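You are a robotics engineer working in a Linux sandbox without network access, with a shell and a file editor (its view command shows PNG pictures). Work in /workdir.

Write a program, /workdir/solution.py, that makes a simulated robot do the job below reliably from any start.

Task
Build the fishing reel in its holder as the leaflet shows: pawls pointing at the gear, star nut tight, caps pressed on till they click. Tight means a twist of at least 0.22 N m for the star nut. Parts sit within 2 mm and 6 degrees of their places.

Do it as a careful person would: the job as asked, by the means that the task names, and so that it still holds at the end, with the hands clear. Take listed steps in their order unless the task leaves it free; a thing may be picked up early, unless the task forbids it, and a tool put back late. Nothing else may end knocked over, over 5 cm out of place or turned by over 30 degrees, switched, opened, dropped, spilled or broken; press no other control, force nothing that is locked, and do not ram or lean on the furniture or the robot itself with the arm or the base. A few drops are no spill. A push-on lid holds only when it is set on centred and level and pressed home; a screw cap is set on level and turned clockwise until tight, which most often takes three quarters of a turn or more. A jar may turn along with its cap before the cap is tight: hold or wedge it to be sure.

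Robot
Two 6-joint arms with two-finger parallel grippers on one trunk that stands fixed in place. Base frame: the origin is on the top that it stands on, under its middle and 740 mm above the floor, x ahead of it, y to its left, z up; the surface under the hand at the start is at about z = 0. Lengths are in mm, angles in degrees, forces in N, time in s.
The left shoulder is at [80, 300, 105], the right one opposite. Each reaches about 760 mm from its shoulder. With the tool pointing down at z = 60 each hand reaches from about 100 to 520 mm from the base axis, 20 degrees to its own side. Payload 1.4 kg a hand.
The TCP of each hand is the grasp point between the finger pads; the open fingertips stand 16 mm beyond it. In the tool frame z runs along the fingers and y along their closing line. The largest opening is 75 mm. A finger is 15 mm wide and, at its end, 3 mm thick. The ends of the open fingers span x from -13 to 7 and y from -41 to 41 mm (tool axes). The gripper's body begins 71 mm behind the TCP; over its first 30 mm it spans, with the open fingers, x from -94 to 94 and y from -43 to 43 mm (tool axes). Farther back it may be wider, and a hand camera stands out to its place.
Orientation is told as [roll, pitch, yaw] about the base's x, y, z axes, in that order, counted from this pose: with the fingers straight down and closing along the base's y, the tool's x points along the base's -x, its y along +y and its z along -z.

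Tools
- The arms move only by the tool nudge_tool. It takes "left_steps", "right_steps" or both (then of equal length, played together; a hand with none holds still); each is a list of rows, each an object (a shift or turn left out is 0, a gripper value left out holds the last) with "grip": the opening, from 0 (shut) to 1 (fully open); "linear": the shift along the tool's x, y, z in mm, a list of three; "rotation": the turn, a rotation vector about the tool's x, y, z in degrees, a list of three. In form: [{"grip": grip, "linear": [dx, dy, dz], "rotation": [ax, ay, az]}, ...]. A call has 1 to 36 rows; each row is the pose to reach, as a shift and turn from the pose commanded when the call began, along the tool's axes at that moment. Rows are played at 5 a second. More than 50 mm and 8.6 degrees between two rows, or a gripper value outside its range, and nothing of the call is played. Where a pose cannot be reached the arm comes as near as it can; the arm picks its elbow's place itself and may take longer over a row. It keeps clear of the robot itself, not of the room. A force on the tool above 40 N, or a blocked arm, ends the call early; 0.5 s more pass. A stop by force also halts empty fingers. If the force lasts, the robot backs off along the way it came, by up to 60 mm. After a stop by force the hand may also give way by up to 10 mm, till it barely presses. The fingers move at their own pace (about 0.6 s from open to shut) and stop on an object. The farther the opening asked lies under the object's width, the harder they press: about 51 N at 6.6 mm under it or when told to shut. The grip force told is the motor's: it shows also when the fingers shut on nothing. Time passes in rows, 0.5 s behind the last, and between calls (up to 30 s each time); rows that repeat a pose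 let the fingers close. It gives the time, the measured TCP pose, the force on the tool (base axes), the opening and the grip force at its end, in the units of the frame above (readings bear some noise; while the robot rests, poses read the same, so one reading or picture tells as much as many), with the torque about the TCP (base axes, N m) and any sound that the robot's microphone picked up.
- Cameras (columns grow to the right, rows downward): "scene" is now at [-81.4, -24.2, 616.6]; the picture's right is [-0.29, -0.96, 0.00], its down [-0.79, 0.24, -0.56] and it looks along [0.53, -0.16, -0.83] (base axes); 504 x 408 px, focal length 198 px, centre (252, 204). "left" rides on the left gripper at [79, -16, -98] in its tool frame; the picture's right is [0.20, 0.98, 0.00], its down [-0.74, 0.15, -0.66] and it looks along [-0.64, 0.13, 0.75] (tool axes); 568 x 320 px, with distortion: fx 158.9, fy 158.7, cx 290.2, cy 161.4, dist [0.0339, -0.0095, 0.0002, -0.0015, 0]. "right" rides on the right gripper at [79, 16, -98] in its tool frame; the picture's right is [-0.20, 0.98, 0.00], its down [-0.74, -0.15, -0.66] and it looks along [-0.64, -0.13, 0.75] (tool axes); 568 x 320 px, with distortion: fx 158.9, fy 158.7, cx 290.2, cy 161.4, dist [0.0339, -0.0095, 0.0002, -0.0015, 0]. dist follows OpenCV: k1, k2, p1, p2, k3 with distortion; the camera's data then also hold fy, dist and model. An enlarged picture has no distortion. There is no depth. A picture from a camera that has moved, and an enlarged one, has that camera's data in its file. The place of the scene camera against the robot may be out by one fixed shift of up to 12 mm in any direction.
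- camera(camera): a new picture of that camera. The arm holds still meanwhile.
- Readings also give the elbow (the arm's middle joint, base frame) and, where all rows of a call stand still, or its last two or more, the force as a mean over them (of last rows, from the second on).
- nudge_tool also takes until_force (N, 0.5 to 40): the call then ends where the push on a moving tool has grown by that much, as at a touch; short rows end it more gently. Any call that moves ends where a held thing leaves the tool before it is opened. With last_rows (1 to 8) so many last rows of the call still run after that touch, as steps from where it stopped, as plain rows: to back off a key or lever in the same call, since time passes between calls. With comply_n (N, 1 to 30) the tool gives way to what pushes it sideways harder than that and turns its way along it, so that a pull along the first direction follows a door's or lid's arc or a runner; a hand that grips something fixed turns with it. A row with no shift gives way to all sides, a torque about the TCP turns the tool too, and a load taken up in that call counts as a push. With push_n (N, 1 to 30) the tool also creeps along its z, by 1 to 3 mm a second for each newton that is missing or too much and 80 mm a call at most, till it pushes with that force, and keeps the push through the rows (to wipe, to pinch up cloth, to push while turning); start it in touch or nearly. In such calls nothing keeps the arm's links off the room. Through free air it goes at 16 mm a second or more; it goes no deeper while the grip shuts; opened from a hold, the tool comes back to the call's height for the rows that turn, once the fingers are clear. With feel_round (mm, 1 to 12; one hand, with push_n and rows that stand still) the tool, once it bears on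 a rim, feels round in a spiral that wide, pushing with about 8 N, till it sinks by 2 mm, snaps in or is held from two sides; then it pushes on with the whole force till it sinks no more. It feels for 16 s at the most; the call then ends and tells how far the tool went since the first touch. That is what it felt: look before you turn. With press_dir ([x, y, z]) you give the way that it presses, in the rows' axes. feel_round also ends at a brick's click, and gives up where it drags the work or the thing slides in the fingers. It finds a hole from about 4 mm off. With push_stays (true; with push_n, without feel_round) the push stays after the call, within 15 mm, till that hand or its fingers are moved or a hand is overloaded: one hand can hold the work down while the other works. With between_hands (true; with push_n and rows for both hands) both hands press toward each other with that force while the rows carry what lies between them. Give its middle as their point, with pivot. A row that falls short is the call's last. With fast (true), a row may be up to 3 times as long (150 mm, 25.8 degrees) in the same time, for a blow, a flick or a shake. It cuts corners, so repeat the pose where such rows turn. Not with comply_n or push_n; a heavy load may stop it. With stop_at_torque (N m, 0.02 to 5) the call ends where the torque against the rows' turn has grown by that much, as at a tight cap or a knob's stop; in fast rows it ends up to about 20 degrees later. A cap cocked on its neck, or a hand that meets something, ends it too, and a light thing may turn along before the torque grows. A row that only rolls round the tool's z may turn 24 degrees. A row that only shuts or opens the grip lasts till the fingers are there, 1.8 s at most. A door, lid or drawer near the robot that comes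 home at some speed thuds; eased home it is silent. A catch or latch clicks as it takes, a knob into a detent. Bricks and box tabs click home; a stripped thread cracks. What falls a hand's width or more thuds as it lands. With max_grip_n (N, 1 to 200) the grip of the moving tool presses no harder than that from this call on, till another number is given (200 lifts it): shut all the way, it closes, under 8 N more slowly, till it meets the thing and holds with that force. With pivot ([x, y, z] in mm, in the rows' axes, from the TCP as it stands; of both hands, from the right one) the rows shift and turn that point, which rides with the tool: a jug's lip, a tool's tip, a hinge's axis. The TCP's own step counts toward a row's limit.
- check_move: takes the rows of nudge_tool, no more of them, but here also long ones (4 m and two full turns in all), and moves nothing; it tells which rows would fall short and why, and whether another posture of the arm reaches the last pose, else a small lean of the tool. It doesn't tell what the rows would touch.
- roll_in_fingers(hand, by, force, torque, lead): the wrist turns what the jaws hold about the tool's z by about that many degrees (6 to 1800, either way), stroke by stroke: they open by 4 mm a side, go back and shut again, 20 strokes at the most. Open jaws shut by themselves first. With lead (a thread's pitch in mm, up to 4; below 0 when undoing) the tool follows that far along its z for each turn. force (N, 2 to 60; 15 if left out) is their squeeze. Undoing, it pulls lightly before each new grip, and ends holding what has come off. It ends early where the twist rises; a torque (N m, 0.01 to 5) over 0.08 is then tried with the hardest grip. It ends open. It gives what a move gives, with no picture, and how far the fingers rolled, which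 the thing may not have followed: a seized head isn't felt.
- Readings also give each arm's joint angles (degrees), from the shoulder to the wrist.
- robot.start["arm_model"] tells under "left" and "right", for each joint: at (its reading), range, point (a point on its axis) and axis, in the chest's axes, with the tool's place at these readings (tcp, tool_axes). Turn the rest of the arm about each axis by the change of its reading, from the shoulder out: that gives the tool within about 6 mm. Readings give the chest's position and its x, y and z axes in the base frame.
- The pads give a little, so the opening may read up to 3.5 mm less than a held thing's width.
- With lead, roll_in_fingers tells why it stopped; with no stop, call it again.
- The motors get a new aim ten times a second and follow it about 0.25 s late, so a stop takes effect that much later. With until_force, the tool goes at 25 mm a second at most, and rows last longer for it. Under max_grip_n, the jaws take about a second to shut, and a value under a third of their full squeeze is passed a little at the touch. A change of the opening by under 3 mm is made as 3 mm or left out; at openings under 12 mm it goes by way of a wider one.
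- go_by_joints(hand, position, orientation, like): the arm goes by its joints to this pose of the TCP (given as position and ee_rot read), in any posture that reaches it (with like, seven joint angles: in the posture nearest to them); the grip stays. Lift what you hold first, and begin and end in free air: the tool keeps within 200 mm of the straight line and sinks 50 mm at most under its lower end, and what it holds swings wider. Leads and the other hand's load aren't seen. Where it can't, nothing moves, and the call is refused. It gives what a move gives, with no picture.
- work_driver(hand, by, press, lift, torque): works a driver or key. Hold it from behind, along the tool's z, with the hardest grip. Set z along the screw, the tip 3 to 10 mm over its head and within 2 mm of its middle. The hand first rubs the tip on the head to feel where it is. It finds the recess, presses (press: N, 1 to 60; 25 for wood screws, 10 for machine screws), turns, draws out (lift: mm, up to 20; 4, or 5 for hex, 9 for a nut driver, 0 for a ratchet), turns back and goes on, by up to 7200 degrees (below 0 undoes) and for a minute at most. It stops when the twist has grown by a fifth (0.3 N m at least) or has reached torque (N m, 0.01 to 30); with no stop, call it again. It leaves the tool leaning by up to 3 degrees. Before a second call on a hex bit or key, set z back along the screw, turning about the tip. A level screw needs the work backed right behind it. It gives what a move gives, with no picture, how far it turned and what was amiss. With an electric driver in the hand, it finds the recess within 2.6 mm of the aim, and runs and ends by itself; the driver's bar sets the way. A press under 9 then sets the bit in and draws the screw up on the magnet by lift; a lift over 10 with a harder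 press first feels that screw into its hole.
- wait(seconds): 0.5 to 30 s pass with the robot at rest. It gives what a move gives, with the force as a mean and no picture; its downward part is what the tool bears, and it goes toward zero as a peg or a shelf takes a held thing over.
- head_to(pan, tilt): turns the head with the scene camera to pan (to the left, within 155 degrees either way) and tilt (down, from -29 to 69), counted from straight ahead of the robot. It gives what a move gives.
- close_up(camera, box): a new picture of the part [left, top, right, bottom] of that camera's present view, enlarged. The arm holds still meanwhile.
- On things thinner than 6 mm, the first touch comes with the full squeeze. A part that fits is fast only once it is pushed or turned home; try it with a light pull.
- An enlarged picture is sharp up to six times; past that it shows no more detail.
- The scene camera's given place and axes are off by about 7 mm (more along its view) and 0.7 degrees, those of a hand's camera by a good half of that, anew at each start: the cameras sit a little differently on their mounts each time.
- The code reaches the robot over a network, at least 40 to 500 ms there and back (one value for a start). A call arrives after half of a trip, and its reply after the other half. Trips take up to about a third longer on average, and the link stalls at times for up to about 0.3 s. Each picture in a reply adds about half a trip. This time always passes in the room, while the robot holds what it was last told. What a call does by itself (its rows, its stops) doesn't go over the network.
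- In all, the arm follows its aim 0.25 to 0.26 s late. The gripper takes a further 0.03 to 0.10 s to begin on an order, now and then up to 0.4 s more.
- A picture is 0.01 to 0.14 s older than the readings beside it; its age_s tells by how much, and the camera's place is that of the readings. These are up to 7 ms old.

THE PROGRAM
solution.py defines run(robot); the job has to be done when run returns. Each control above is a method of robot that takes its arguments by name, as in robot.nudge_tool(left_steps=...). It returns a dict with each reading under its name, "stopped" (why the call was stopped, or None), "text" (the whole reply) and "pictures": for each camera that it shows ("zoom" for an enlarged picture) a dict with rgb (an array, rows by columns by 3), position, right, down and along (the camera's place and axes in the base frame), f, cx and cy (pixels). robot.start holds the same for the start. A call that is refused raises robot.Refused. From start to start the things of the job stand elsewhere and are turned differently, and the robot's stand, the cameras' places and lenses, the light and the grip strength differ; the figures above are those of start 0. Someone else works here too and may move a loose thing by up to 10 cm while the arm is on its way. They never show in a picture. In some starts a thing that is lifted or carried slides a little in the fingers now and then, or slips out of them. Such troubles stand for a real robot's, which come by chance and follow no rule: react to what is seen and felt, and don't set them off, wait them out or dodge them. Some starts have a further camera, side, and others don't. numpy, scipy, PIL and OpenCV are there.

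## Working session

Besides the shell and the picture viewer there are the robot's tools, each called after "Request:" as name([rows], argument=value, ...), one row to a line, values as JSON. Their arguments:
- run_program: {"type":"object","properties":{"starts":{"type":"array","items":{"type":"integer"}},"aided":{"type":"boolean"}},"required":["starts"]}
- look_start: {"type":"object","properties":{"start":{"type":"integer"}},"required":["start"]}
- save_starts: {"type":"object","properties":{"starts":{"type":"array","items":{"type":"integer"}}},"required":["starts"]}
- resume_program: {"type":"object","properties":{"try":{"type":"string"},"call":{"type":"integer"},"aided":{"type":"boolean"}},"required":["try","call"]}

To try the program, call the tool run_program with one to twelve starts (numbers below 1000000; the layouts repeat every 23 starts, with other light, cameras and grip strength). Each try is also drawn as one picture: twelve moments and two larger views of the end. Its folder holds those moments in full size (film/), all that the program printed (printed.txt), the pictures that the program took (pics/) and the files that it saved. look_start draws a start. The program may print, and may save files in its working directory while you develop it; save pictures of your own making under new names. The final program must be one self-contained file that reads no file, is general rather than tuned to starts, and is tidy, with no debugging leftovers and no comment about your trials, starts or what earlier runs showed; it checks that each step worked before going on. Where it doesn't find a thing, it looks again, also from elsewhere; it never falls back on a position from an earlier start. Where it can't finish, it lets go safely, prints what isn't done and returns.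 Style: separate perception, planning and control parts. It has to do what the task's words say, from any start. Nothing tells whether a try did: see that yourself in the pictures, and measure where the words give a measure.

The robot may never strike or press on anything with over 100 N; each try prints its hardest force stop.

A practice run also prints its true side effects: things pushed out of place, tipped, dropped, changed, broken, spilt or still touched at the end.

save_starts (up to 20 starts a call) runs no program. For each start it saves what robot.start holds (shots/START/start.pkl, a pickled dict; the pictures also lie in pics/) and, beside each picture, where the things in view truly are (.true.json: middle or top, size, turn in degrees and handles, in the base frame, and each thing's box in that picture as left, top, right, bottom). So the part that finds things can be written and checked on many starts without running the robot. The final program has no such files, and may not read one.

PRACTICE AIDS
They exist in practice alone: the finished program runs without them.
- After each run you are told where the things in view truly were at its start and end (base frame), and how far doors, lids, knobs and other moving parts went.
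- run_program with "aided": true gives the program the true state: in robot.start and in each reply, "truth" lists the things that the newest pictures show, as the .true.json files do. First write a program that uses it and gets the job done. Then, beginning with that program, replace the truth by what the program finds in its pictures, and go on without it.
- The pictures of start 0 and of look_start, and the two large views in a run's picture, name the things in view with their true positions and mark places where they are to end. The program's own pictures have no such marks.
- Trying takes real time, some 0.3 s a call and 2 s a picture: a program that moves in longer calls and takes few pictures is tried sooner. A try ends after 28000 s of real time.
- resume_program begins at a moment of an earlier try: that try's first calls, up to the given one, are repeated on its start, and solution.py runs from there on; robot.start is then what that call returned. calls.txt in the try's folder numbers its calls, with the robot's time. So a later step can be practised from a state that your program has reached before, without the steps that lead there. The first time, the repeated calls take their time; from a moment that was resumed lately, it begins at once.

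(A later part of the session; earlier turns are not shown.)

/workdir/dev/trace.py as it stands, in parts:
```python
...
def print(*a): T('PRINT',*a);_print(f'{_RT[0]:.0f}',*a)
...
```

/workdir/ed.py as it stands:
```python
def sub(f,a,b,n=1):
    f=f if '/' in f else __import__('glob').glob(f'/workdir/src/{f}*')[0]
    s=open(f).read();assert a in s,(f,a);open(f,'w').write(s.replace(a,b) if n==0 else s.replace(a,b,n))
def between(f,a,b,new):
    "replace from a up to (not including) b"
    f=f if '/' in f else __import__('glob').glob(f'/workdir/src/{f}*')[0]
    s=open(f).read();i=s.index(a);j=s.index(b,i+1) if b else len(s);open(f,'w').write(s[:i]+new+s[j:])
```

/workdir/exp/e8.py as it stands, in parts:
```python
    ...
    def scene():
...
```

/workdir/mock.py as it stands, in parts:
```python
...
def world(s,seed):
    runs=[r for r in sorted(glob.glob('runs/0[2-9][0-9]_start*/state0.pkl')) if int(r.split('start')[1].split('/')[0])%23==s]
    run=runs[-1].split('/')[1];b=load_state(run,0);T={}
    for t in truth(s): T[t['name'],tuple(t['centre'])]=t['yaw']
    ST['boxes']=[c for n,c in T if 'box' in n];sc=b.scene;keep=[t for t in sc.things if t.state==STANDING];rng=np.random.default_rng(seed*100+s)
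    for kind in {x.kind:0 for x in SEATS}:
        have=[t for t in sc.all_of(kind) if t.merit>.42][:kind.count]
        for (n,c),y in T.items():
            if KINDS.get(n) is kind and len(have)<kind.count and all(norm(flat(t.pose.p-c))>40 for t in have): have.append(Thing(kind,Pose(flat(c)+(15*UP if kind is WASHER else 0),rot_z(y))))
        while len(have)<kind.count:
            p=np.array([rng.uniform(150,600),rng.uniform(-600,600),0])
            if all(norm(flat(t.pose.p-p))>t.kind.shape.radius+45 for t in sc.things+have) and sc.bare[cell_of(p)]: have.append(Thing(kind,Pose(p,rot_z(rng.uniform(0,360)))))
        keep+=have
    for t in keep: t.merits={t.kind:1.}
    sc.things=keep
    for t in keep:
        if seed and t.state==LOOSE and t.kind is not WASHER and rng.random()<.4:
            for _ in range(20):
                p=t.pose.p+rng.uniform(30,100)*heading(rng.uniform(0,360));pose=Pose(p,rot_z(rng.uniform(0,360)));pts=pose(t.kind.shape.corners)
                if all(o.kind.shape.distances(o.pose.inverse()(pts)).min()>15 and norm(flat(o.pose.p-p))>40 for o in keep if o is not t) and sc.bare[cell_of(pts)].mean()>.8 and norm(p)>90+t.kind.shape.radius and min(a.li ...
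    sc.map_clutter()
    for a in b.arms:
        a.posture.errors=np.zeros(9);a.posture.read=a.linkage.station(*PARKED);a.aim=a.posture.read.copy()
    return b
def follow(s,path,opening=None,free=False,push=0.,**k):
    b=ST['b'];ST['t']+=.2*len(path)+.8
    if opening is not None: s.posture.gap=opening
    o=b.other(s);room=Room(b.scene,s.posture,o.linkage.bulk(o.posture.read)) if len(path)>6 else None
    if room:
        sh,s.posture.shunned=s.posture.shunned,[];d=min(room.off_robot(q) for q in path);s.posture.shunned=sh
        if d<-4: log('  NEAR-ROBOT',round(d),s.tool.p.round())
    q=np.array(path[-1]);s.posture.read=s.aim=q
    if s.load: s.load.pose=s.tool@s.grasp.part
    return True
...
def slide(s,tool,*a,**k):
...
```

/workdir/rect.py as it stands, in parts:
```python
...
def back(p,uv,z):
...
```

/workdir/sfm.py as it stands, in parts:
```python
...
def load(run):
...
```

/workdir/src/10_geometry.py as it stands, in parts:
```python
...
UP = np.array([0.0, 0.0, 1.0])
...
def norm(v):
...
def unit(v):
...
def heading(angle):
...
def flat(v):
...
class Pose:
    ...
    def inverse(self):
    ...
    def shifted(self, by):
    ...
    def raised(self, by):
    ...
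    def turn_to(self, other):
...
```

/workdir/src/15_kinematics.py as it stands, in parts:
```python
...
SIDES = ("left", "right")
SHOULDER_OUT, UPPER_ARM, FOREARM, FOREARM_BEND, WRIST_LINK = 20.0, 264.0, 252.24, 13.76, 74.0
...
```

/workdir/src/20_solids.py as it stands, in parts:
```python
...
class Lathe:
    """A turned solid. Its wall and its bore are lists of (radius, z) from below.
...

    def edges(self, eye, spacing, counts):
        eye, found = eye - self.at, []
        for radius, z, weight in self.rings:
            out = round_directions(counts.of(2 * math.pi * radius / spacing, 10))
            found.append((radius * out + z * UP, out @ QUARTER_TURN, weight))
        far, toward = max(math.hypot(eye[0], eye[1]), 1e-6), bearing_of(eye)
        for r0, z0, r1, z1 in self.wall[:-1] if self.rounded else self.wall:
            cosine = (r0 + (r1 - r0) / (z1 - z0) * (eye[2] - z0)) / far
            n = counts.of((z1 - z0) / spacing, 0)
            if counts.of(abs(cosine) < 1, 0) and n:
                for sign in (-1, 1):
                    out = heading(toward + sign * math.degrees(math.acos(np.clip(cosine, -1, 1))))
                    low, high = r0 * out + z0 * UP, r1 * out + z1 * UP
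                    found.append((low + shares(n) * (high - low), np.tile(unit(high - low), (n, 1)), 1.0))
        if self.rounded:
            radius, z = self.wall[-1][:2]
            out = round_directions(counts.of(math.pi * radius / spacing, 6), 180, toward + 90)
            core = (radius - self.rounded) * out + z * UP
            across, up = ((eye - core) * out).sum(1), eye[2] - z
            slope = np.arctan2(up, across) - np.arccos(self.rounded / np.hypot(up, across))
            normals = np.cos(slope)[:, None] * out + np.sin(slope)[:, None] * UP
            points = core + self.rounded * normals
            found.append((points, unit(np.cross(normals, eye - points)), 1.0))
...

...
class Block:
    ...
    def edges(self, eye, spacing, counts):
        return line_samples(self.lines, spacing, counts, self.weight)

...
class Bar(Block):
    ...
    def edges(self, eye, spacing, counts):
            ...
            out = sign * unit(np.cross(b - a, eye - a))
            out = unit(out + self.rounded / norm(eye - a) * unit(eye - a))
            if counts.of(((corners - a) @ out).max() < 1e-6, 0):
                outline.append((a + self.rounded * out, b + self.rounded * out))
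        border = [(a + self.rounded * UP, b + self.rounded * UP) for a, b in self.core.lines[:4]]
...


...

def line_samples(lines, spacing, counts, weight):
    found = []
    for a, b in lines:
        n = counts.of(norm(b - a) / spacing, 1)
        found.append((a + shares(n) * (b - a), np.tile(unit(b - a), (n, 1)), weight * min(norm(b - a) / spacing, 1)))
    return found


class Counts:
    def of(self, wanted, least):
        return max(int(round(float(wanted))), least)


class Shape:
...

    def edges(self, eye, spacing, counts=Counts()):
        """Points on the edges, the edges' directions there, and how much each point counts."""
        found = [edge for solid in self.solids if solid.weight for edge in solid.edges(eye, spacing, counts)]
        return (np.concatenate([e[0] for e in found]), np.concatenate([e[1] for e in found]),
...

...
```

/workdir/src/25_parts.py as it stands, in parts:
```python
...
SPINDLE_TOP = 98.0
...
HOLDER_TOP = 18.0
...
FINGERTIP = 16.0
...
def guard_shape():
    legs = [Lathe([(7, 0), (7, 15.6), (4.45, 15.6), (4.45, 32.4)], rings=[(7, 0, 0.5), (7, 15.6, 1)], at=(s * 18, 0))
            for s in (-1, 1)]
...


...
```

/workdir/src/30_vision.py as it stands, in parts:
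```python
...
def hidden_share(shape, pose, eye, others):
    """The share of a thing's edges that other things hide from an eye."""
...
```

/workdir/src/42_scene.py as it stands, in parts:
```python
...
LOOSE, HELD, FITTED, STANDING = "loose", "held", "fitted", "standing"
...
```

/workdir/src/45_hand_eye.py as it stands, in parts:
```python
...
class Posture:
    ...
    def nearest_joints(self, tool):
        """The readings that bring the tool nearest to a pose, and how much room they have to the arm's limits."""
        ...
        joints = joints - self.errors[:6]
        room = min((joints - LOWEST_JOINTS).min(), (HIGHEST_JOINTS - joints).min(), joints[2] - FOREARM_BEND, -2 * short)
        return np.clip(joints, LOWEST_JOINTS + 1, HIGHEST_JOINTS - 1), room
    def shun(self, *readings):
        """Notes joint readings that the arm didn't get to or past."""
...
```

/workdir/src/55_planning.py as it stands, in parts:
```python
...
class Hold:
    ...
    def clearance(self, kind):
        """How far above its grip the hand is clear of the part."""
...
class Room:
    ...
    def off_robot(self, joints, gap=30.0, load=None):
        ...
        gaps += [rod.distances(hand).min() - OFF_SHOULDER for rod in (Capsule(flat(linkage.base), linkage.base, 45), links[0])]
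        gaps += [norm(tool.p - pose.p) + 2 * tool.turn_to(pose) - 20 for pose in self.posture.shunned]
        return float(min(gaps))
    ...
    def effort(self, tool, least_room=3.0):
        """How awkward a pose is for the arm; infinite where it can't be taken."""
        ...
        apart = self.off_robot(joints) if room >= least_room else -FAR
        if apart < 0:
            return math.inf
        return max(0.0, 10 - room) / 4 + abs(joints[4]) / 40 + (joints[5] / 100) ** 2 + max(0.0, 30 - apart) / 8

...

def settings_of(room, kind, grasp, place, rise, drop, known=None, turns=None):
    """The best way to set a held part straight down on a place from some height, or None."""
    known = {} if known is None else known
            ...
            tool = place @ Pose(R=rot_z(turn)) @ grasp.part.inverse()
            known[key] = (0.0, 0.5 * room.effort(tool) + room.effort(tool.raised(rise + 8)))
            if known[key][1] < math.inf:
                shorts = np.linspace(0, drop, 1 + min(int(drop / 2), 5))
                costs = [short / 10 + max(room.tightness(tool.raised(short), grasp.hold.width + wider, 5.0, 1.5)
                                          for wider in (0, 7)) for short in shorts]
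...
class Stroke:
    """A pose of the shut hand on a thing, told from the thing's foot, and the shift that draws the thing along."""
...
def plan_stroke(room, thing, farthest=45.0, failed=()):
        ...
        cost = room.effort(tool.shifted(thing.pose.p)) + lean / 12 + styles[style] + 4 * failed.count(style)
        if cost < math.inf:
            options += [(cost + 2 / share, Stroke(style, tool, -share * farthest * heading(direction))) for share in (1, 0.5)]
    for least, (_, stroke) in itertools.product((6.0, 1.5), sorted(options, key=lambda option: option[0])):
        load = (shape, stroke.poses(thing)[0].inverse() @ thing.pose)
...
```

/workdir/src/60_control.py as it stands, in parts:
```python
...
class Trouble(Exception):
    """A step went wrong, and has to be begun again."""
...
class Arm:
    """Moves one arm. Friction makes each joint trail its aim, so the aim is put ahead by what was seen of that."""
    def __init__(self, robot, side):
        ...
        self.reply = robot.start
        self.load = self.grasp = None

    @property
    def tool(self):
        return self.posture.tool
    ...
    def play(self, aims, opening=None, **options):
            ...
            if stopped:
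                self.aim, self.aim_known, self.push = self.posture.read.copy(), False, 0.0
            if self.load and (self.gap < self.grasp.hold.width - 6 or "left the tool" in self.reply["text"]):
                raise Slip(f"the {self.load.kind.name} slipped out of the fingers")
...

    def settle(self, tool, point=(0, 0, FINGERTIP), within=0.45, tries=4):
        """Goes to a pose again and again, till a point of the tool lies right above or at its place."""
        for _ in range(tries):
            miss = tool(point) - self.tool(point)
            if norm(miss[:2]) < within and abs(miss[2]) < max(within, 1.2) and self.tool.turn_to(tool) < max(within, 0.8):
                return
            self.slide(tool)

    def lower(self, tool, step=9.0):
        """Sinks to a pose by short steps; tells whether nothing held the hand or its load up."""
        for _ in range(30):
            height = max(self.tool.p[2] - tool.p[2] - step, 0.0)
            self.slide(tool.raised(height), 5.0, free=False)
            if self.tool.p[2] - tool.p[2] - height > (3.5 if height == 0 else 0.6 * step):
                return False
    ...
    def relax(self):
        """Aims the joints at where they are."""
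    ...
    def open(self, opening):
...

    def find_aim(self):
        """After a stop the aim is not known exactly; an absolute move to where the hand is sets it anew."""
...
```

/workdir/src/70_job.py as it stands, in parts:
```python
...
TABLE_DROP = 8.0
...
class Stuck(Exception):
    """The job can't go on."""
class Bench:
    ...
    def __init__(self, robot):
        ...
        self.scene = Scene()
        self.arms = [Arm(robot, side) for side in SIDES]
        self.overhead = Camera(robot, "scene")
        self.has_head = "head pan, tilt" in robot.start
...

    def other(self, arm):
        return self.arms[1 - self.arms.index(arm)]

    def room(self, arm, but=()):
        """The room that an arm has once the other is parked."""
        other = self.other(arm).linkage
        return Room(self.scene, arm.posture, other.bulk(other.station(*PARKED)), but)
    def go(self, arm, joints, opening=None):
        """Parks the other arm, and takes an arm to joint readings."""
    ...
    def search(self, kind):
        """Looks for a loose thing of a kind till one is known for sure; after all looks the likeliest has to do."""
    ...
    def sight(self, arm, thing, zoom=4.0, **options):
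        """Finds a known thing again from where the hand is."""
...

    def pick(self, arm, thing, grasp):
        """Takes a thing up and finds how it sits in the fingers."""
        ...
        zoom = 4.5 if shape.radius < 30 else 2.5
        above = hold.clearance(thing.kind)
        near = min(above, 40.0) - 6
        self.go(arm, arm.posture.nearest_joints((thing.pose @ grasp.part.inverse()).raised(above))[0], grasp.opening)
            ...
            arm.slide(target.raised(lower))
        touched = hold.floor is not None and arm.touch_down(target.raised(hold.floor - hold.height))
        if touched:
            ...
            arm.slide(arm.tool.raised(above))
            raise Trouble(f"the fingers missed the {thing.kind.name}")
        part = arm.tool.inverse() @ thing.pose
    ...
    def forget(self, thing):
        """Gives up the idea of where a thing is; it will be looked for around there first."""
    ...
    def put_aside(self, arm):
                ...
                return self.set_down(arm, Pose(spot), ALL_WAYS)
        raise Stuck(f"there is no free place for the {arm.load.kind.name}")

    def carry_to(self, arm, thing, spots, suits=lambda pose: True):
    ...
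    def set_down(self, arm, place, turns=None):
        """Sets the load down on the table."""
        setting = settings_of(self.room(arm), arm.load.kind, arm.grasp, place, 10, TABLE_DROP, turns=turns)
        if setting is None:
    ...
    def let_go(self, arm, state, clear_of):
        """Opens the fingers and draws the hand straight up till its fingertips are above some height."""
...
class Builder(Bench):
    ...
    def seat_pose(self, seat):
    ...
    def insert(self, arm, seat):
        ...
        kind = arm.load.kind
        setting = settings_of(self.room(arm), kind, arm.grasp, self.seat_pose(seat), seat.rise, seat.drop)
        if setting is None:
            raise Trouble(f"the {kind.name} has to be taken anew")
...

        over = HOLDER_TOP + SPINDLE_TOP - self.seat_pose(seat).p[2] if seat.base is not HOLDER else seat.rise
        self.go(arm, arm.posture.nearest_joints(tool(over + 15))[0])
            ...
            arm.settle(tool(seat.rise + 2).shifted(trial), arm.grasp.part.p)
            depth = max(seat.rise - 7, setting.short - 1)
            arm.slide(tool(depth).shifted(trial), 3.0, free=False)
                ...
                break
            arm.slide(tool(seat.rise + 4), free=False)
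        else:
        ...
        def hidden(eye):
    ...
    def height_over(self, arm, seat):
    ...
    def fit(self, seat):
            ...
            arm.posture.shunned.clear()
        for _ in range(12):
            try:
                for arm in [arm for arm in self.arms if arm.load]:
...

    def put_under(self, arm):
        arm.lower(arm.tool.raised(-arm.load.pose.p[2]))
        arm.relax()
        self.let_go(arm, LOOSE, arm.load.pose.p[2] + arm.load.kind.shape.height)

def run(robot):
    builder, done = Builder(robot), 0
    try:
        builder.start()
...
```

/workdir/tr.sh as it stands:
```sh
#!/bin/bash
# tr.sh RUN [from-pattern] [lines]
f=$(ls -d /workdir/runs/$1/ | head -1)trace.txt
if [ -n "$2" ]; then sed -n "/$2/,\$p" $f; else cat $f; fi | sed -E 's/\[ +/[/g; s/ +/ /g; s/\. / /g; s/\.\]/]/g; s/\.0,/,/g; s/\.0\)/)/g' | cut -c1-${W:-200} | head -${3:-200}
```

View /workdir/v/a.png

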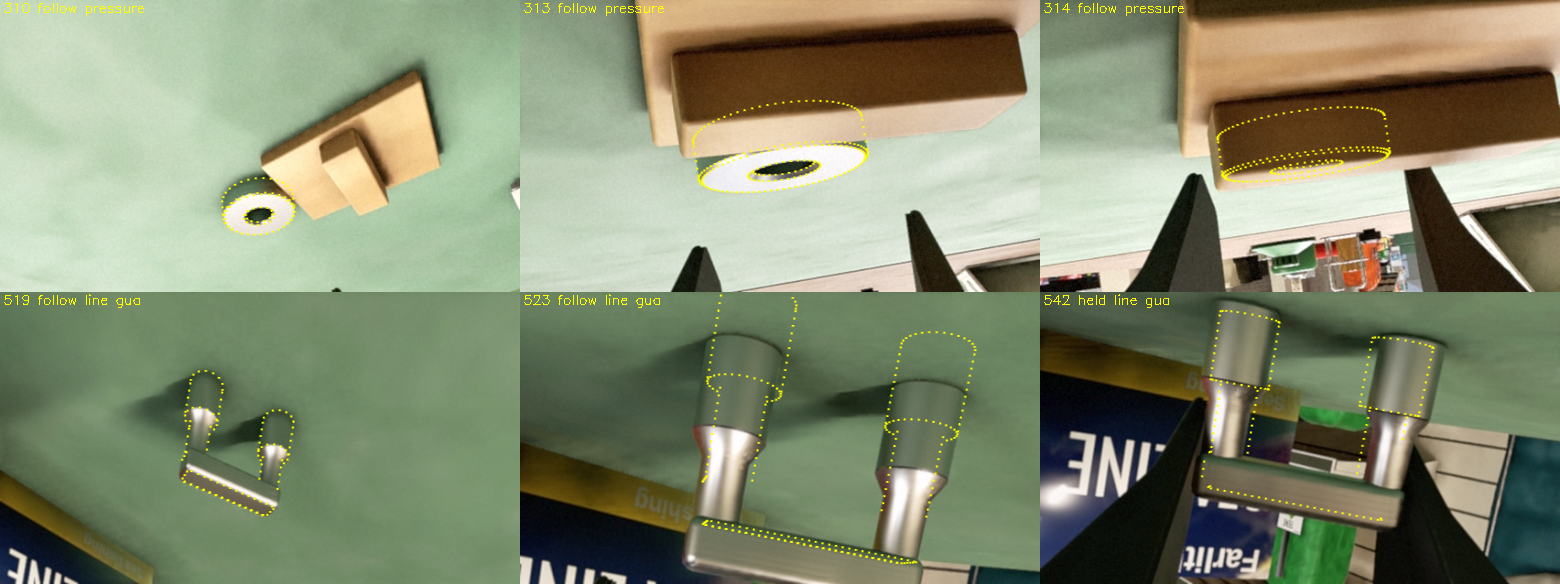

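```bash
cd /workdir && python3 - <<'EOF'
import glob,re
for d in sorted(glob.glob('runs/0[12-9]*_start*')):
    try: L=open(d+'/trace.txt').read().split('\n')
    except: continue
    n=0;out=[]
    for i,l in enumerate(L):
        if ' PICK ' in l: n+=1;last=' '.join(l.split()[3:5])
        if 'TEXT' in l and 'left the tool' in l or 'PRINT' in l and 'slipped' in l and 'left the tool' not in L[i-1]: out.append(f'[slip pick{n} {last} t{l.split()[0]}]')
        if 'SLID from' in l: out.append(f'[slid pick{n} {last} '+re.sub(r'\s+',' ',l.split(' d ')[1])+']')
    if out: print(d[5:],n,*out)
EOF
W=150 ./tr.sh 030_start18 "==== FIT 10" 70 | grep -v "follow" | sed -n 8,32p | cut -c1-130
```

```text
022_start24 9 [slip pick9 star nut t1315.5] [slip pick9 star nut t1372.9] [slip pick9 star nut t1415.0]
024_start8 4 [slip pick4 gear [306. t267.5]
025_start24 11 [slid pick3 pawl [421.1 [-1. -0.5 4.9] [-0.4 0.6 -1. ] SLID from 0.56] [slip pick11 star nut t1078.1]
025_start3 11 [slip pick11 star nut t1194.0] [slip pick11 star nut t1230.8]
025_start8 14 [slid pick3 pawl [189.4 [-2.5 -0.6 5. ] [-0.2 1.4 2.2] SLID from 0.51] [slid pick11 star nut [-1.7 -0.2 2. ] [0.4 0.4 0.2] SLID from 0.50]
026_start10 1 [slid pick1 bearing [703.4 [-5.3 -0.3 -5.9] [-2.9 4.5 -6.2] SLID from 0.63]
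027_start1 6 [slid pick6 gear [296.9 [ 0.5 0. -0.7] [0.1 2.6 0.4] SLID from 0.34]
027_start17 3 [slip pick2 pawl [ t185.3]
027_start2 6 [slip pick3 pawl [541.6 t626.3]
027_start5 9 [slid pick8 cork washer [-0.2 -0.4 -0.4] [ 0.3 3.6 -0.1] SLID from 0.38]
030_start10 25 [slid pick25 line guard [-4.1 1.4 -6.4] [-9.6 2.7 -6.3] SLID from 0.27]
030_start18 25 [slid pick7 gear [311.5 [ 0.5 -0.1 -0.1] [-1.1 4.6 -3. ] SLID from 0.39] [slid pick13 sleeve [ [-0.7 -0.1 0.5] [ 0.1 -5.4 0.4] SLID from 0.43] [slip pick14 star nut t1016.0]
030_start19 19 [slid pick7 spool [177.1 [0.8 0. 7.2] [ 0. -0.4 -0.2] SLID from 0.24]
030_start3 6 [slip pick1 back plate t82.3] [slip pick6 pawl [235.2 t390.9]
1002.4 slide [3.5 -0 -1.9] miss [-0.7 0.1 2.5] 0.00 F [-4 -0.7 -0.3] tip z 23.52
1004.2 slide [0.7 -0.1 -8.5] miss [-0.7 0.4 -1.1] 0.50 F [0.4 0.2 0.7] tip z 13.87
1006.7 slide [1.1 -0.5 -8.2] miss [-1.4 -0.3 -1.1] 0.50 F [4 -0.1 -0.2] tip z 4.44
1008.4 slide [1.3 0.3 -7 ] miss [-1.4 -0.1 5.3] 0.20 F [1.9 0.4 3.8] tip z 2.82
1008.4 felt 2.81
1008.4 TRUTH star nut (646, -344, 6) -41.00
1010.1 closed 42.40 53.20
1010.1 TRUTH star nut (645, -344, 18) -41.00
1011.9 slide [0 0 12] miss [-0.8 -0 1 ] 0.10 F [-1.1 0.4 -1 ] load z 13.04
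1011.9 held #287 star nut 0.68 gap 42.40 d [2.4 -0.1 -0.7] [0.2 -0.9 0.3] wide 0.69
1011.9 SET_DOWN right [340 -40 0]
1011.9 travel right [[643, -345, 70], [338, -42, 69], [338, -42, 35]]
1011.9 TRUTH star nut (643, -344, 6) -41.00
1016.0 TEXT stopped in row 5 (right hand): the held thing left the tool; the commanded pose is now the measured one
1016.0 STOPPED stopped in row 5 (right hand): the held thing left the tool; the commanded pose is now the measured one
1016.0 PRINT Once more: the star nut slipped out of the fingers
1020.7 slide [0 0 12] miss [0.7 -0.2 1.8] 0.20 F [-4.3 -0.1 -0.1] tip z 62.04
1020.7 travel right [[557, -319, 145]]
1023.0 round #291 ['handle 0.62 [667.8 -252.8]', 'washer rest 0.62 [557.2 -274.8]', 'handle 0.59 [627.7 -422.3]', 'star nut 0.49 [
1023.0 plan star nut None
1023.0 travel right [[614, -346, 80]]
1027.4 round #295 ['washer rest 0.62 [554.8 -273.7]', 'handle 0.59 [626.3 -422 ]', 'star nut 0.49 [645.9 -348.1]'] err [-0.8 0.5 -
1027.4 plan star nut None
1027.4 PICK right star nut [645.9 -348.1 0 ] r 587 way -6 lean 31 spare 6.00
1027.4 travel right [[639, -346, 38]]
```

```bash
cd /workdir && python3 - <<'EOF'
import glob,re,numpy as np,collections
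ent={0:30,1:34.7,2:34.7,12:93,13:93,14:93,15:93,16:37.7};R=collections.defaultdict(list)
for d in sorted(glob.glob('runs/030_start*')):
    L=open(d+'/trace.txt').read().split('\n');k=None;seq=[]
    for l in L:
        m=re.search(r'==== FIT (\d+)',l)
        if m: k=int(m[1]);seq=None
        m=re.search(r'slide \[(.*?)\] miss \[(.*?)\].*load z ([-\d.]+)',l)
        if m and k is not None:
            e=ent.get(k,116);dz=float(m[1].split()[2]);z=float(m[3])-e
            if seq is None and -11<dz<-6.5 and -9<z<2.5 and abs(z-float(m[2].split()[2])+7)<1.2: seq=[z];R[k].append(seq)
            elif seq is not None and len(seq)<2: seq.append(z)
for k in sorted(R): print(k,' '.join('/'.join(f'{-z:.0f}' for z in s) for s in R[k]))
EOF
cat src/10_geometry.py | sed -n 1,122p | grep -n "def \|class " | tr '\n' ' '
```

```text
0 6/11 6/11 6/11 7/11 5/10 6/11 6/11 5/10 7/11 7/11 6/11 5/11
1 7/8 7/9 8/10 6/9 8/10 6/10 7/8 7/10 8/8 -1/-3
2 9/9 7/9 7/6 -1/-2 8/8 8/8 6/9 6/8 4/8 8/10 7/9
3 7/17 7/16 6/15 7/17 6/15 5/14 6/15 7/16 7/21 6/17 6/17
4 6/14 7/19 6/15 4/13 7/17 5/17 7/16 5/14 6/16 6/15 5/15
5 7/15 7/16 6/15 7/15 5/12 7/16 7/17 7/16 6/14 7/15 5/13
6 8/17 6/19 5/13 6/12 6/15 7/16 6/16 7/17 6/16 6/15 6/15
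7 6/14 5/14 4/12 8/16 5/17 8/17 6/14 8/16 5/14 7/15 8/16
8 6/13 6/15 6/14 7/16 6/16 6/20 7/17 7/16 4/13 4/13 7/16
9 8/19 8/16 4/14 7/16 6/15 6/15 6/15 7/16 8/18 8/17
10 6/11 3/3 6/10 6/11 -1/-1 6/11 7/11 6/10 6/11 8/10
11 6/6 1/-3 6/7 4/5 6/6 6/6 5/6 -1/-6 5/5
12 5/14 6/16 7/16 6/16 7/17 8/17 8/16 0/-3 6/14
13 8/19 6/14 6/14 5/12 6/15 4/12 8/18 5/12 7/16
14 5/6 6/6 6/6 5/5 6/6 6/6 6/5 6/6 6/6
15 1/-6 3/-4 6/7 6/6 5/6 5/5 6/6 6/6
16 9/14 7/13 8/13 7/14 4/13 9/13
10:def norm(v): 14:def unit(v): 19:def wrap(angle, period=360.0): 23:def bearing_of(v): 27:def heading(angle): 31:def flat(v): 35:def rotation(vector): 39:def rotation_vector(matrix): 47:def rot_x(a): 52:def rot_y(a): 57:def rot_z(a): 62:def angle_between(a, b): 66:def turn_onto(a, b): 71:class Pose: 74:    def __init__(self, p=(0, 0, 0), R=None): 79:    def upright(x, y, z=0.0, yaw=0.0): 82:    def __matmul__(self, other): 85:    def __call__(self, points): 88:    def inverse(self): 91:    def shifted(self, by): 94:    def raised(self, by): 97:    def turned(self, R, about=None): 101:    def toward(self, other, share): 105:    def turn_to(self, other): 109:    def axis(self): 113:    def tilt(self): 117:    def yaw(self): 120:    def levelled(self): 
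```

```bash
cd /workdir && python3 - <<'EOF'
from ed import *
import re
# --- solids: drop the counting hook, fix the bar's outline, add Placed
s=open('src/20_solids.py').read()
s=s.replace('def edges(self, eye, spacing, counts):','def edges(self, eye, spacing):').replace(', spacing, counts, ',', spacing, ').replace('def line_samples(lines, spacing, counts, weight)','def line_samples(lines, spacing, weight)')
s=s.replace('counts.of(2 * math.pi * radius / spacing, 10)','max(round(2 * math.pi * radius / spacing), 10)')
s=s.replace('counts.of((z1 - z0) / spacing, 0)','round((z1 - z0) / spacing)').replace('counts.of(abs(cosine) < 1, 0)','abs(cosine) < 1')
s=s.replace('counts.of(math.pi * radius / spacing, 6)','max(round(math.pi * radius / spacing), 6)').replace('counts.of(norm(b - a) / spacing, 1)','max(round(norm(b - a) / spacing), 1)')
s=s.replace('''            out = unit(out + self.rounded / norm(eye - a) * unit(eye - a))
            if counts.of(((corners - a) @ out).max() < 1e-6, 0):
''','''            if ((corners - a) @ out).max() < 1e-6:
                out = unit(out + self.rounded / norm(eye - a) * unit(eye - a))
''')
s=s.replace('''class Counts:
    def of(self, wanted, least):
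        return max(int(round(float(wanted))), least)
''','''class Placed:
    """A shape with a pose, as a solid of another shape."""

    weight = 1.0

    def __init__(self, shape, pose):
        self.shape, self.pose, self.back = shape, pose, pose.inverse()

    def edges(self, eye, spacing):
        points, tangents, weights = self.shape.edges(self.back(eye), spacing)
        return [(self.pose(points), tangents @ self.pose.R.T, weights)]

    def hides(self, points, rays):
        points, rays = self.back(points), rays @ self.pose.R
        return np.any([solid.hides(points, rays) for solid in self.shape.solids], 0)

    def pieces(self):
        return [self.pose(piece) for piece in self.shape.pieces]

    def distances(self, points):
        return self.shape.distances(self.back(points))

    def cloud(self, spacing):
        return [self.pose(self.shape.cloud)]
''')
s=s.replace('def edges(self, eye, spacing, counts=Counts()):','def edges(self, eye, spacing):').replace('solid.edges(eye, spacing, counts)','solid.edges(eye, spacing)')
assert 'counts' not in s.replace('each point counts','')
open('src/20_solids.py','w').write(s)
sub('25','Lathe([(7, 0), (7, 15.6), (4.45, 15.6), (4.45, 32.4)]','Lathe([(7, 0), (7, 15.6), (4.45, 20.5), (4.45, 32.4)]')

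# --- both arms lose their aims at a stop; settling tells whether it worked
sub('60','''        self.load = self.grasp = None

    @property
    def tool''','''        self.load = self.grasp = self.partner = None

    @property
    def tool''')
sub('60','''                self.aim, self.aim_known, self.push = self.posture.read.copy(), False, 0.0
''','''                self.lose_aim()
                self.partner.lose_aim()
''')
between('60','    def settle(self','    def lower(self','''    def settle(self, tool, point=(0, 0, FINGERTIP), within=0.45, tries=4):
        """Goes to a pose again and again, till a point of the tool lies right above or at its place; tells if it got near."""
        for attempt in range(tries + 2):
            miss = tool(point) - self.tool(point)
            near = norm(miss[:2]) < within + 2.5
            if near and (attempt >= tries or norm(miss[:2]) < within and abs(miss[2]) < max(within, 1.2)
                         and self.tool.turn_to(tool) < max(within, 0.8)):
                return True
            if attempt == tries:
                self.lose_aim()
            self.slide(tool)
        return norm(flat(tool(point) - self.tool(point))) < within + 2.5

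''')
sub('60','''    def find_aim(self):''','''    def lose_aim(self):
        self.aim, self.aim_known, self.push = self.posture.read.copy(), False, 0.0

    def find_aim(self):''')
s=open('src/70_job.py').read()
s=s.replace('''    def other(self, arm):
        return self.arms[1 - self.arms.index(arm)]

''','').replace('self.other(arm)','arm.partner')
s=s.replace('''        self.arms = [Arm(robot, side) for side in SIDES]
''','''        self.arms = left, right = [Arm(robot, side) for side in SIDES]
        left.partner, right.partner = right, left
''')
open('src/70_job.py','w').write(s)
sub('./mock.py','b.other(s)','s.partner')

# --- pick: check the approach, allow a hidden second look, don't repeat a failed grasp
between('70','''        above = hold.clearance(thing.kind)
        near = min''','''        touched = hold.floor''','''        above, target = hold.clearance(thing.kind), thing.pose @ grasp.part.inverse()
        near = min(above, 40.0) - 6

        def failure(reason):
            arm.posture.shun(arm.posture.nearest_joints(target)[0])
            return Trouble(f"the {thing.kind.name} {reason}")

        self.go(arm, arm.posture.nearest_joints(target.raised(above))[0], grasp.opening)
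        for height, lower, play in ((above, near, 3.0), (near, 4.0, 1.0)):
            if not self.sight(arm, thing, zoom, play=play) and (height == above or self.hidden(arm, thing) < 0.5):
                raise failure("isn't where it was")
            target = thing.pose @ grasp.part.inverse()
            if not arm.settle(target.raised(height), within=grasp.spare / 2, tries=2):
                raise failure("can't be reached this way")
            arm.slide(target.raised(lower))
''')
sub('70','''raise Trouble(f"the fingers missed the {thing.kind.name}")''','''raise failure("isn't between the fingers")''')
sub('70','''    def pick(self, arm, thing, grasp):''','''    def hidden(self, arm, thing):
        """The share of a thing that its neighbours hide from a hand's camera."""
        others = [other.placed for other in self.scene.near(thing.pose.p, 100, [thing])]
        return hidden_share(*thing.placed, arm.tool(arm.eye.mount.p), others)

    def pick(self, arm, thing, grasp):''')
sub('70','''        raise Stuck(f"there is no free place for the {arm.load.kind.name}")
''','''        if norm(flat(arm.load.pose.p - self.taken_from)) > 20:
            raise Stuck(f"there is no free place for the {arm.load.kind.name}")
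        return self.put_under(arm)

    def put_under(self, arm):
        """Sets the load down on what is right under it."""
        arm.lower(arm.tool.raised(-arm.load.pose.p[2] - 3))
        arm.relax()
        thing = arm.load
        self.let_go(arm, LOOSE, thing.pose.p[2] + thing.kind.shape.height)
        self.forget(thing)
''')
between('70','''
    def put_under(self, arm):
        arm.lower(arm.tool.raised(-arm.load.pose.p[2]))''','''

def run(robot)''','')

# --- insertion: a deeper test of whether the part is on its pin; the whole stack as the model to line up by
between('70','''            depth = max(seat.rise - 7, setting.short - 1)''','''            arm.slide(tool(seat.rise + 4), free=False)''','''            if all(sinks(depth, trial) for depth in (7, 12) if depth == 7 or depth <= seat.rise - setting.short + 1):
                break
''')
sub('70','''        over = HOLDER_TOP + SPINDLE_TOP''','''        def sinks(depth, trial):
            arm.slide(tool(max(seat.rise - depth, setting.short - 1)).shifted(trial), 3.0, free=False)
            return seat.rise - self.height_over(arm, seat) > 0.7 * depth - 1.4

        over = HOLDER_TOP + SPINDLE_TOP''')
sub('70','''self.seat_pose(seat), seat.rise, seat.drop)
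        if setting is None''','''self.seat_pose(seat), seat.rise, seat.drop, slack=1.0)
        if setting is None''')
sub('70','''place, 10, TABLE_DROP, turns=turns)''','''place, 10, TABLE_DROP, turns=turns, slack=1.0)''')
sub('70','for _ in range(12):\n            try:','for _ in range(20):\n            try:')
sub('55','''known=None, turns=None):
    """The best way to set a held part straight down on a place from some height, or None."""''','''known=None, turns=None, slack=0.0):
    """The best way to set a held part straight down on a place from some height, or None. Slack lessens the margins."""''')
sub('55','''(0.0, 0.5 * room.effort(tool) + room.effort(tool.raised(rise + 8)))''','''(0.0, 0.5 * room.effort(tool, 3 - 2 * slack) + room.effort(tool.raised(rise + 8), 3 - 2 * slack))''')
sub('55','''grasp.hold.width + wider, 5.0, 1.5)''','''grasp.hold.width + wider, 5.0, 1.5 - 1.5 * slack)''')

# --- near the robot: poses within the margins are a last choice; more spare reach is preferred
sub('55','''        if apart < 0:
            return math.inf
        return max(0.0, 10 - room) / 4 + abs(joints[4]) / 40 + (joints[5] / 100) ** 2 + max(0.0, 30 - apart) / 8''','''        if apart < -12:
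            return math.inf
        crowded = max(0.0, 30 - apart) / 8 + max(0.0, -apart) / 3
        return max(0.0, 10 - room) / 4 + abs(joints[4]) / 40 + (joints[5] / 100) ** 2 + crowded''')
sub('55','2 * tool.turn_to(pose) - 20','2 * tool.turn_to(pose) - 30')
sub('45','joints[2] - FOREARM_BEND, -2 * short)','joints[2] - FOREARM_BEND, min(-2 * short, 1.5 - short))')

# --- strokes should not end behind another thing
sub('55','''        if cost < math.inf:
            options += [(cost + 2 / share, Stroke(style, tool, -share * farthest * heading(direction))) for share in (1, 0.5)]
''','''        for share in (1, 0.5) if cost < math.inf else ():
            stroke = Stroke(style, tool, -share * farthest * heading(direction))
            ahead = thing.pose.p + stroke.shift + 8 * UP - np.outer((0, 25, 50), heading(direction - turn))
            options.append((cost + 2 / share + max(0.0, 30 + shape.radius - room.tree.query(ahead)[0].min()) / 8, stroke))
''')
EOF
sed -n 60,122p src/10_geometry.py; cat lab.py | head -60
```

```text
def angle_between(a, b):
    return math.degrees(math.atan2(norm(np.cross(a, b)), float(np.dot(a, b))))


def turn_onto(a, b):
    """The shortest turn that takes the direction a to the direction b."""
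    return rotation(unit(np.cross(a, b)) * angle_between(a, b))


class Pose:
    """A place and an orientation; also the map from its own frame to the frame that it is told in."""

    def __init__(self, p=(0, 0, 0), R=None):
        self.p = np.array(p, float)
        self.R = np.eye(3) if R is None else np.array(R, float)

    @staticmethod
    def upright(x, y, z=0.0, yaw=0.0):
        return Pose((x, y, z), rot_z(yaw))

    def __matmul__(self, other):
        return Pose(self.p + self.R @ other.p, self.R @ other.R)

    def __call__(self, points):
        return np.asarray(points, float) @ self.R.T + self.p

    def inverse(self):
        return Pose(-self.R.T @ self.p, self.R.T)

    def shifted(self, by):
        return Pose(self.p + by, self.R)

    def raised(self, by):
        return Pose(self.p + by * UP, self.R)

    def turned(self, R, about=None):
        about = self.p if about is None else about
        return Pose(about + R @ (self.p - about), R @ self.R)

    def toward(self, other, share):
        turn = rotation_vector(other.R @ self.R.T)
        return Pose(self.p + share * (other.p - self.p), rotation(share * turn) @ self.R)

    def turn_to(self, other):
        return norm(rotation_vector(other.R @ self.R.T))

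    @property
    def axis(self):
        return self.R[:, 2]

    @property
    def tilt(self):
        return angle_between(self.axis, UP)

    @property
    def yaw(self):
        return bearing_of(turn_onto(self.axis, UP) @ self.R[:, 0])

    def levelled(self):
        return Pose(self.p, rot_z(self.yaw))

import glob,pickle,sys,time,json,os
for _f in sorted(glob.glob('/workdir/src/*.py')):
    if _f.split('/')[-1][:2]<os.environ.get('UPTO','99'): exec(compile(open(_f).read(),_f,'exec'))
from mont import mont
np.set_printoptions(precision=2,suppress=True,linewidth=160)
def draw(view,shape,pose,others=(),gain=1.0,up=1,im=None,col=(0,255,255),spacing=5):
    if im is None:
        im=(255*(view.rgb[:,:,::-1]/255.)**(1/gain)).astype('u1').copy()
        if up!=1: im=cv2.resize(im,None,fx=up,fy=up,interpolation=cv2.INTER_CUBIC)
    for u,v in view.outline(shape,pose,spacing,others)[1]:
        cv2.circle(im,(int(((u+.5)*up-.5)*16),int(((v+.5)*up-.5)*16)),8,col,-1,cv2.LINE_AA,4)
    return im
def tagged(run):
    L=pickle.load(open(run+'/log.pkl','rb'));out=[]
    for e in L:
        if e[0]=='go': rd=e[-1];side=e[1]
        if e[0]=='tag': out.append(dict(name=e[1],P=e[2],rd=rd,side=side,pics=[],run=run))
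        if e[0]=='pic' and e[2] is not None and out: out[-1]['pics'].append(e[-1]['pictures']['zoom'])
    return out
def toolpose(r,s):
    e=r[s+'_ee_rot'];return Pose(r[s+'_position'],rot_z(e[2])@rot_y(e[1])@rot_x(e[0])@TOOL_DOWN)
def undist(p,z=2):
    K=np.array([[p['f'],0,p['cx']-.5],[0,p['fy'],p['cy']-.5],[0,0,1]]);K2=np.array([[p['f']*z,0,283.5],[0,p['f']*z,119.5],[0,0,1]])
    m=cv2.initUndistortRectifyMap(K,np.array(p['dist'],float),None,K2,(568,320),cv2.CV_32FC1)
    return dict(p,rgb=cv2.remap(p['rgb'],*m,cv2.INTER_CUBIC),f=p['f']*z,cx=284,cy=120)
NAMES={'reel back plate':'plate','check pawl':'pawl','ratchet gear':'gear','ball bearing':'bearing','line spool':'spool','cork washer':'washer','pressure plate':'pplate','spacer sleeve':'sleeve','reel handle':'handle','line guard':'guard','star nut':'star','spindle cap':'scap','handle cap':'hcap'}
def truth(s):
    th={}
    for f in glob.glob(f'/workdir/shots/{s}/pics/*.true.json'):
        for t in json.load(open(f))['things']: th[(t['name'],tuple(t['centre']))]=t
    return list(th.values())
def unpack(e):
    rgb=cv2.imdecode(e['png'],1)[:,:,::-1].copy()
    return View(rgb,e['f'],e['centre'],Pose(*e['pose']),(),cv2.imdecode(e['filled'],0)>0)
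def loadlog(run): return pickle.load(open(run+'/log.pkl','rb'))
try: KINDS={'reel back plate':PLATE,'check pawl':PAWL,'ratchet gear':GEAR,'ball bearing':BEARING,'line spool':SPOOL,'cork washer':WASHER,'pressure plate':PRESSURE_PLATE,'spacer sleeve':SLEEVE,'reel handle':HANDLE,'line guard':GUARD,'star nut':NUT,'spindle cap':SPINDLE_CAP,'handle cap':HANDLE_CAP,'washer rest':REST}
except NameError: pass
def detect_all(v):
    F=Finder(v);res=[]
    for k,r in((HOLDER,85),(PLATE,60),(SPOOL,54)):
        g=F.large(k,(300,0),700,r)
        if g and g.merit>0.25: F.explain(k.shape,g.pose,4);res.append(g)
    return res+F.small()
def true_view(v,T,res=None,tol=60):
    from scipy.optimize import least_squares
    res=res or detect_all(v);A=[];B=[]
    for g in res:
        if g.merit<.45 or g.kind in(HOLDER,PLATE,PAWL): continue
        kk=REST if g.kind is REST_WITH_WASHER else g.kind
        c=[np.array(t['centre']) for t in T if KINDS.get(t['name']) is kk]
        if not c: continue
        c=min(c,key=lambda c:norm(flat(c-g.pose.p)));z=kk.shape.height*.75
        if norm(flat(c-g.pose.p))<tol: A.append(v.project(g.pose.p+z*UP));B.append(flat(c)+z*UP)
    A=np.array(A);B=np.array(B)
    def mv(x):
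        w=copy.copy(v);w.pose=v.pose.turned(rotation(x[3:])).shifted(x[:3]);return w
    r=least_squares(lambda x:np.r_[(mv(x).project(B)-A).ravel()/.7,x/[10,10,10,2,2,2]],np.zeros(6),loss='soft_l1')
    return mv(r.x),r.x,np.abs(r.fun[:-6]).mean()*.7,len(A)
def topview(v,x0,x1,y0,y1,z=0,k=2,grid=20):
    G=np.dstack(np.meshgrid(np.arange(x0,x1,1/k),np.arange(y1,y0,-1/k),[z]));im=cv2.remap(v.rgb[:,:,::-1],v.project(G).astype('f4'),None,cv2.INTER_CUBIC)
```

```bash
cd /workdir && ./mk.sh dev/trace.py && python3 -c "import solution" && wc -l src/*.py dev/*.py && cat mk.sh mk_all.sh && ls
```

```text
3035 solution.py
    16 src/00_head.py
   122 src/10_geometry.py
    89 src/15_kinematics.py
   292 src/20_solids.py
   192 src/25_parts.py
   275 src/30_vision.py
    43 src/35_cameras.py
   238 src/40_finding.py
   151 src/42_scene.py
   215 src/45_hand_eye.py
   389 src/55_planning.py
   224 src/60_control.py
   647 src/70_job.py
    37 dev/base0.py
    68 dev/kin0.py
    37 dev/old_parts.py
     2 dev/resume.py
   142 dev/trace.py
    33 dev/x0.py
  3212 total
#!/bin/bash
# mk.sh [exp files...] : build solution.py from src + extras
cd /workdir; cat src/*.py "$@" > solution.py; python3 -c "compile(open('solution.py').read(),'s','exec')"; wc -l solution.py
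#!/bin/bash
export OMP_NUM_THREADS=1 OPENBLAS_NUM_THREADS=1
echo "$@" | tr ' ' '\n' | xargs -P2 -n1 python3 mock.py > v/mock_all.txt 2>&1
dev
dig.py
dimfit.py
e1.py
e2.py
ed.py
exp
ins.py
lab.py
mk.sh
mk_all.sh
mock.py
mont.py
nearstat.py
pics
pm.py
rect.py
res.py
runs
sfm.py
shots
show.py
snap.sh
snaps
solution.py
src
start0
survey.py
t1.py
t10.py
t11.py
t12.py
t13.py
t2.py
t20.py
t21.py
t22.py
t23.py
t24.py
t25.py
t26.py
t27.py
t28.py
t3.py
t30.py
t31.py
t32.py
t33.py
t34.py
t4.py
t40.py
t41.py
t42.py
t5.py
t50.py
t51.py
t52.py
t6.py
t60.py
t7.py
t70.py
t71.py
t72.py
t73.py
t8.py
t80.py
t9.py
tr.sh
trace.txt
v
```

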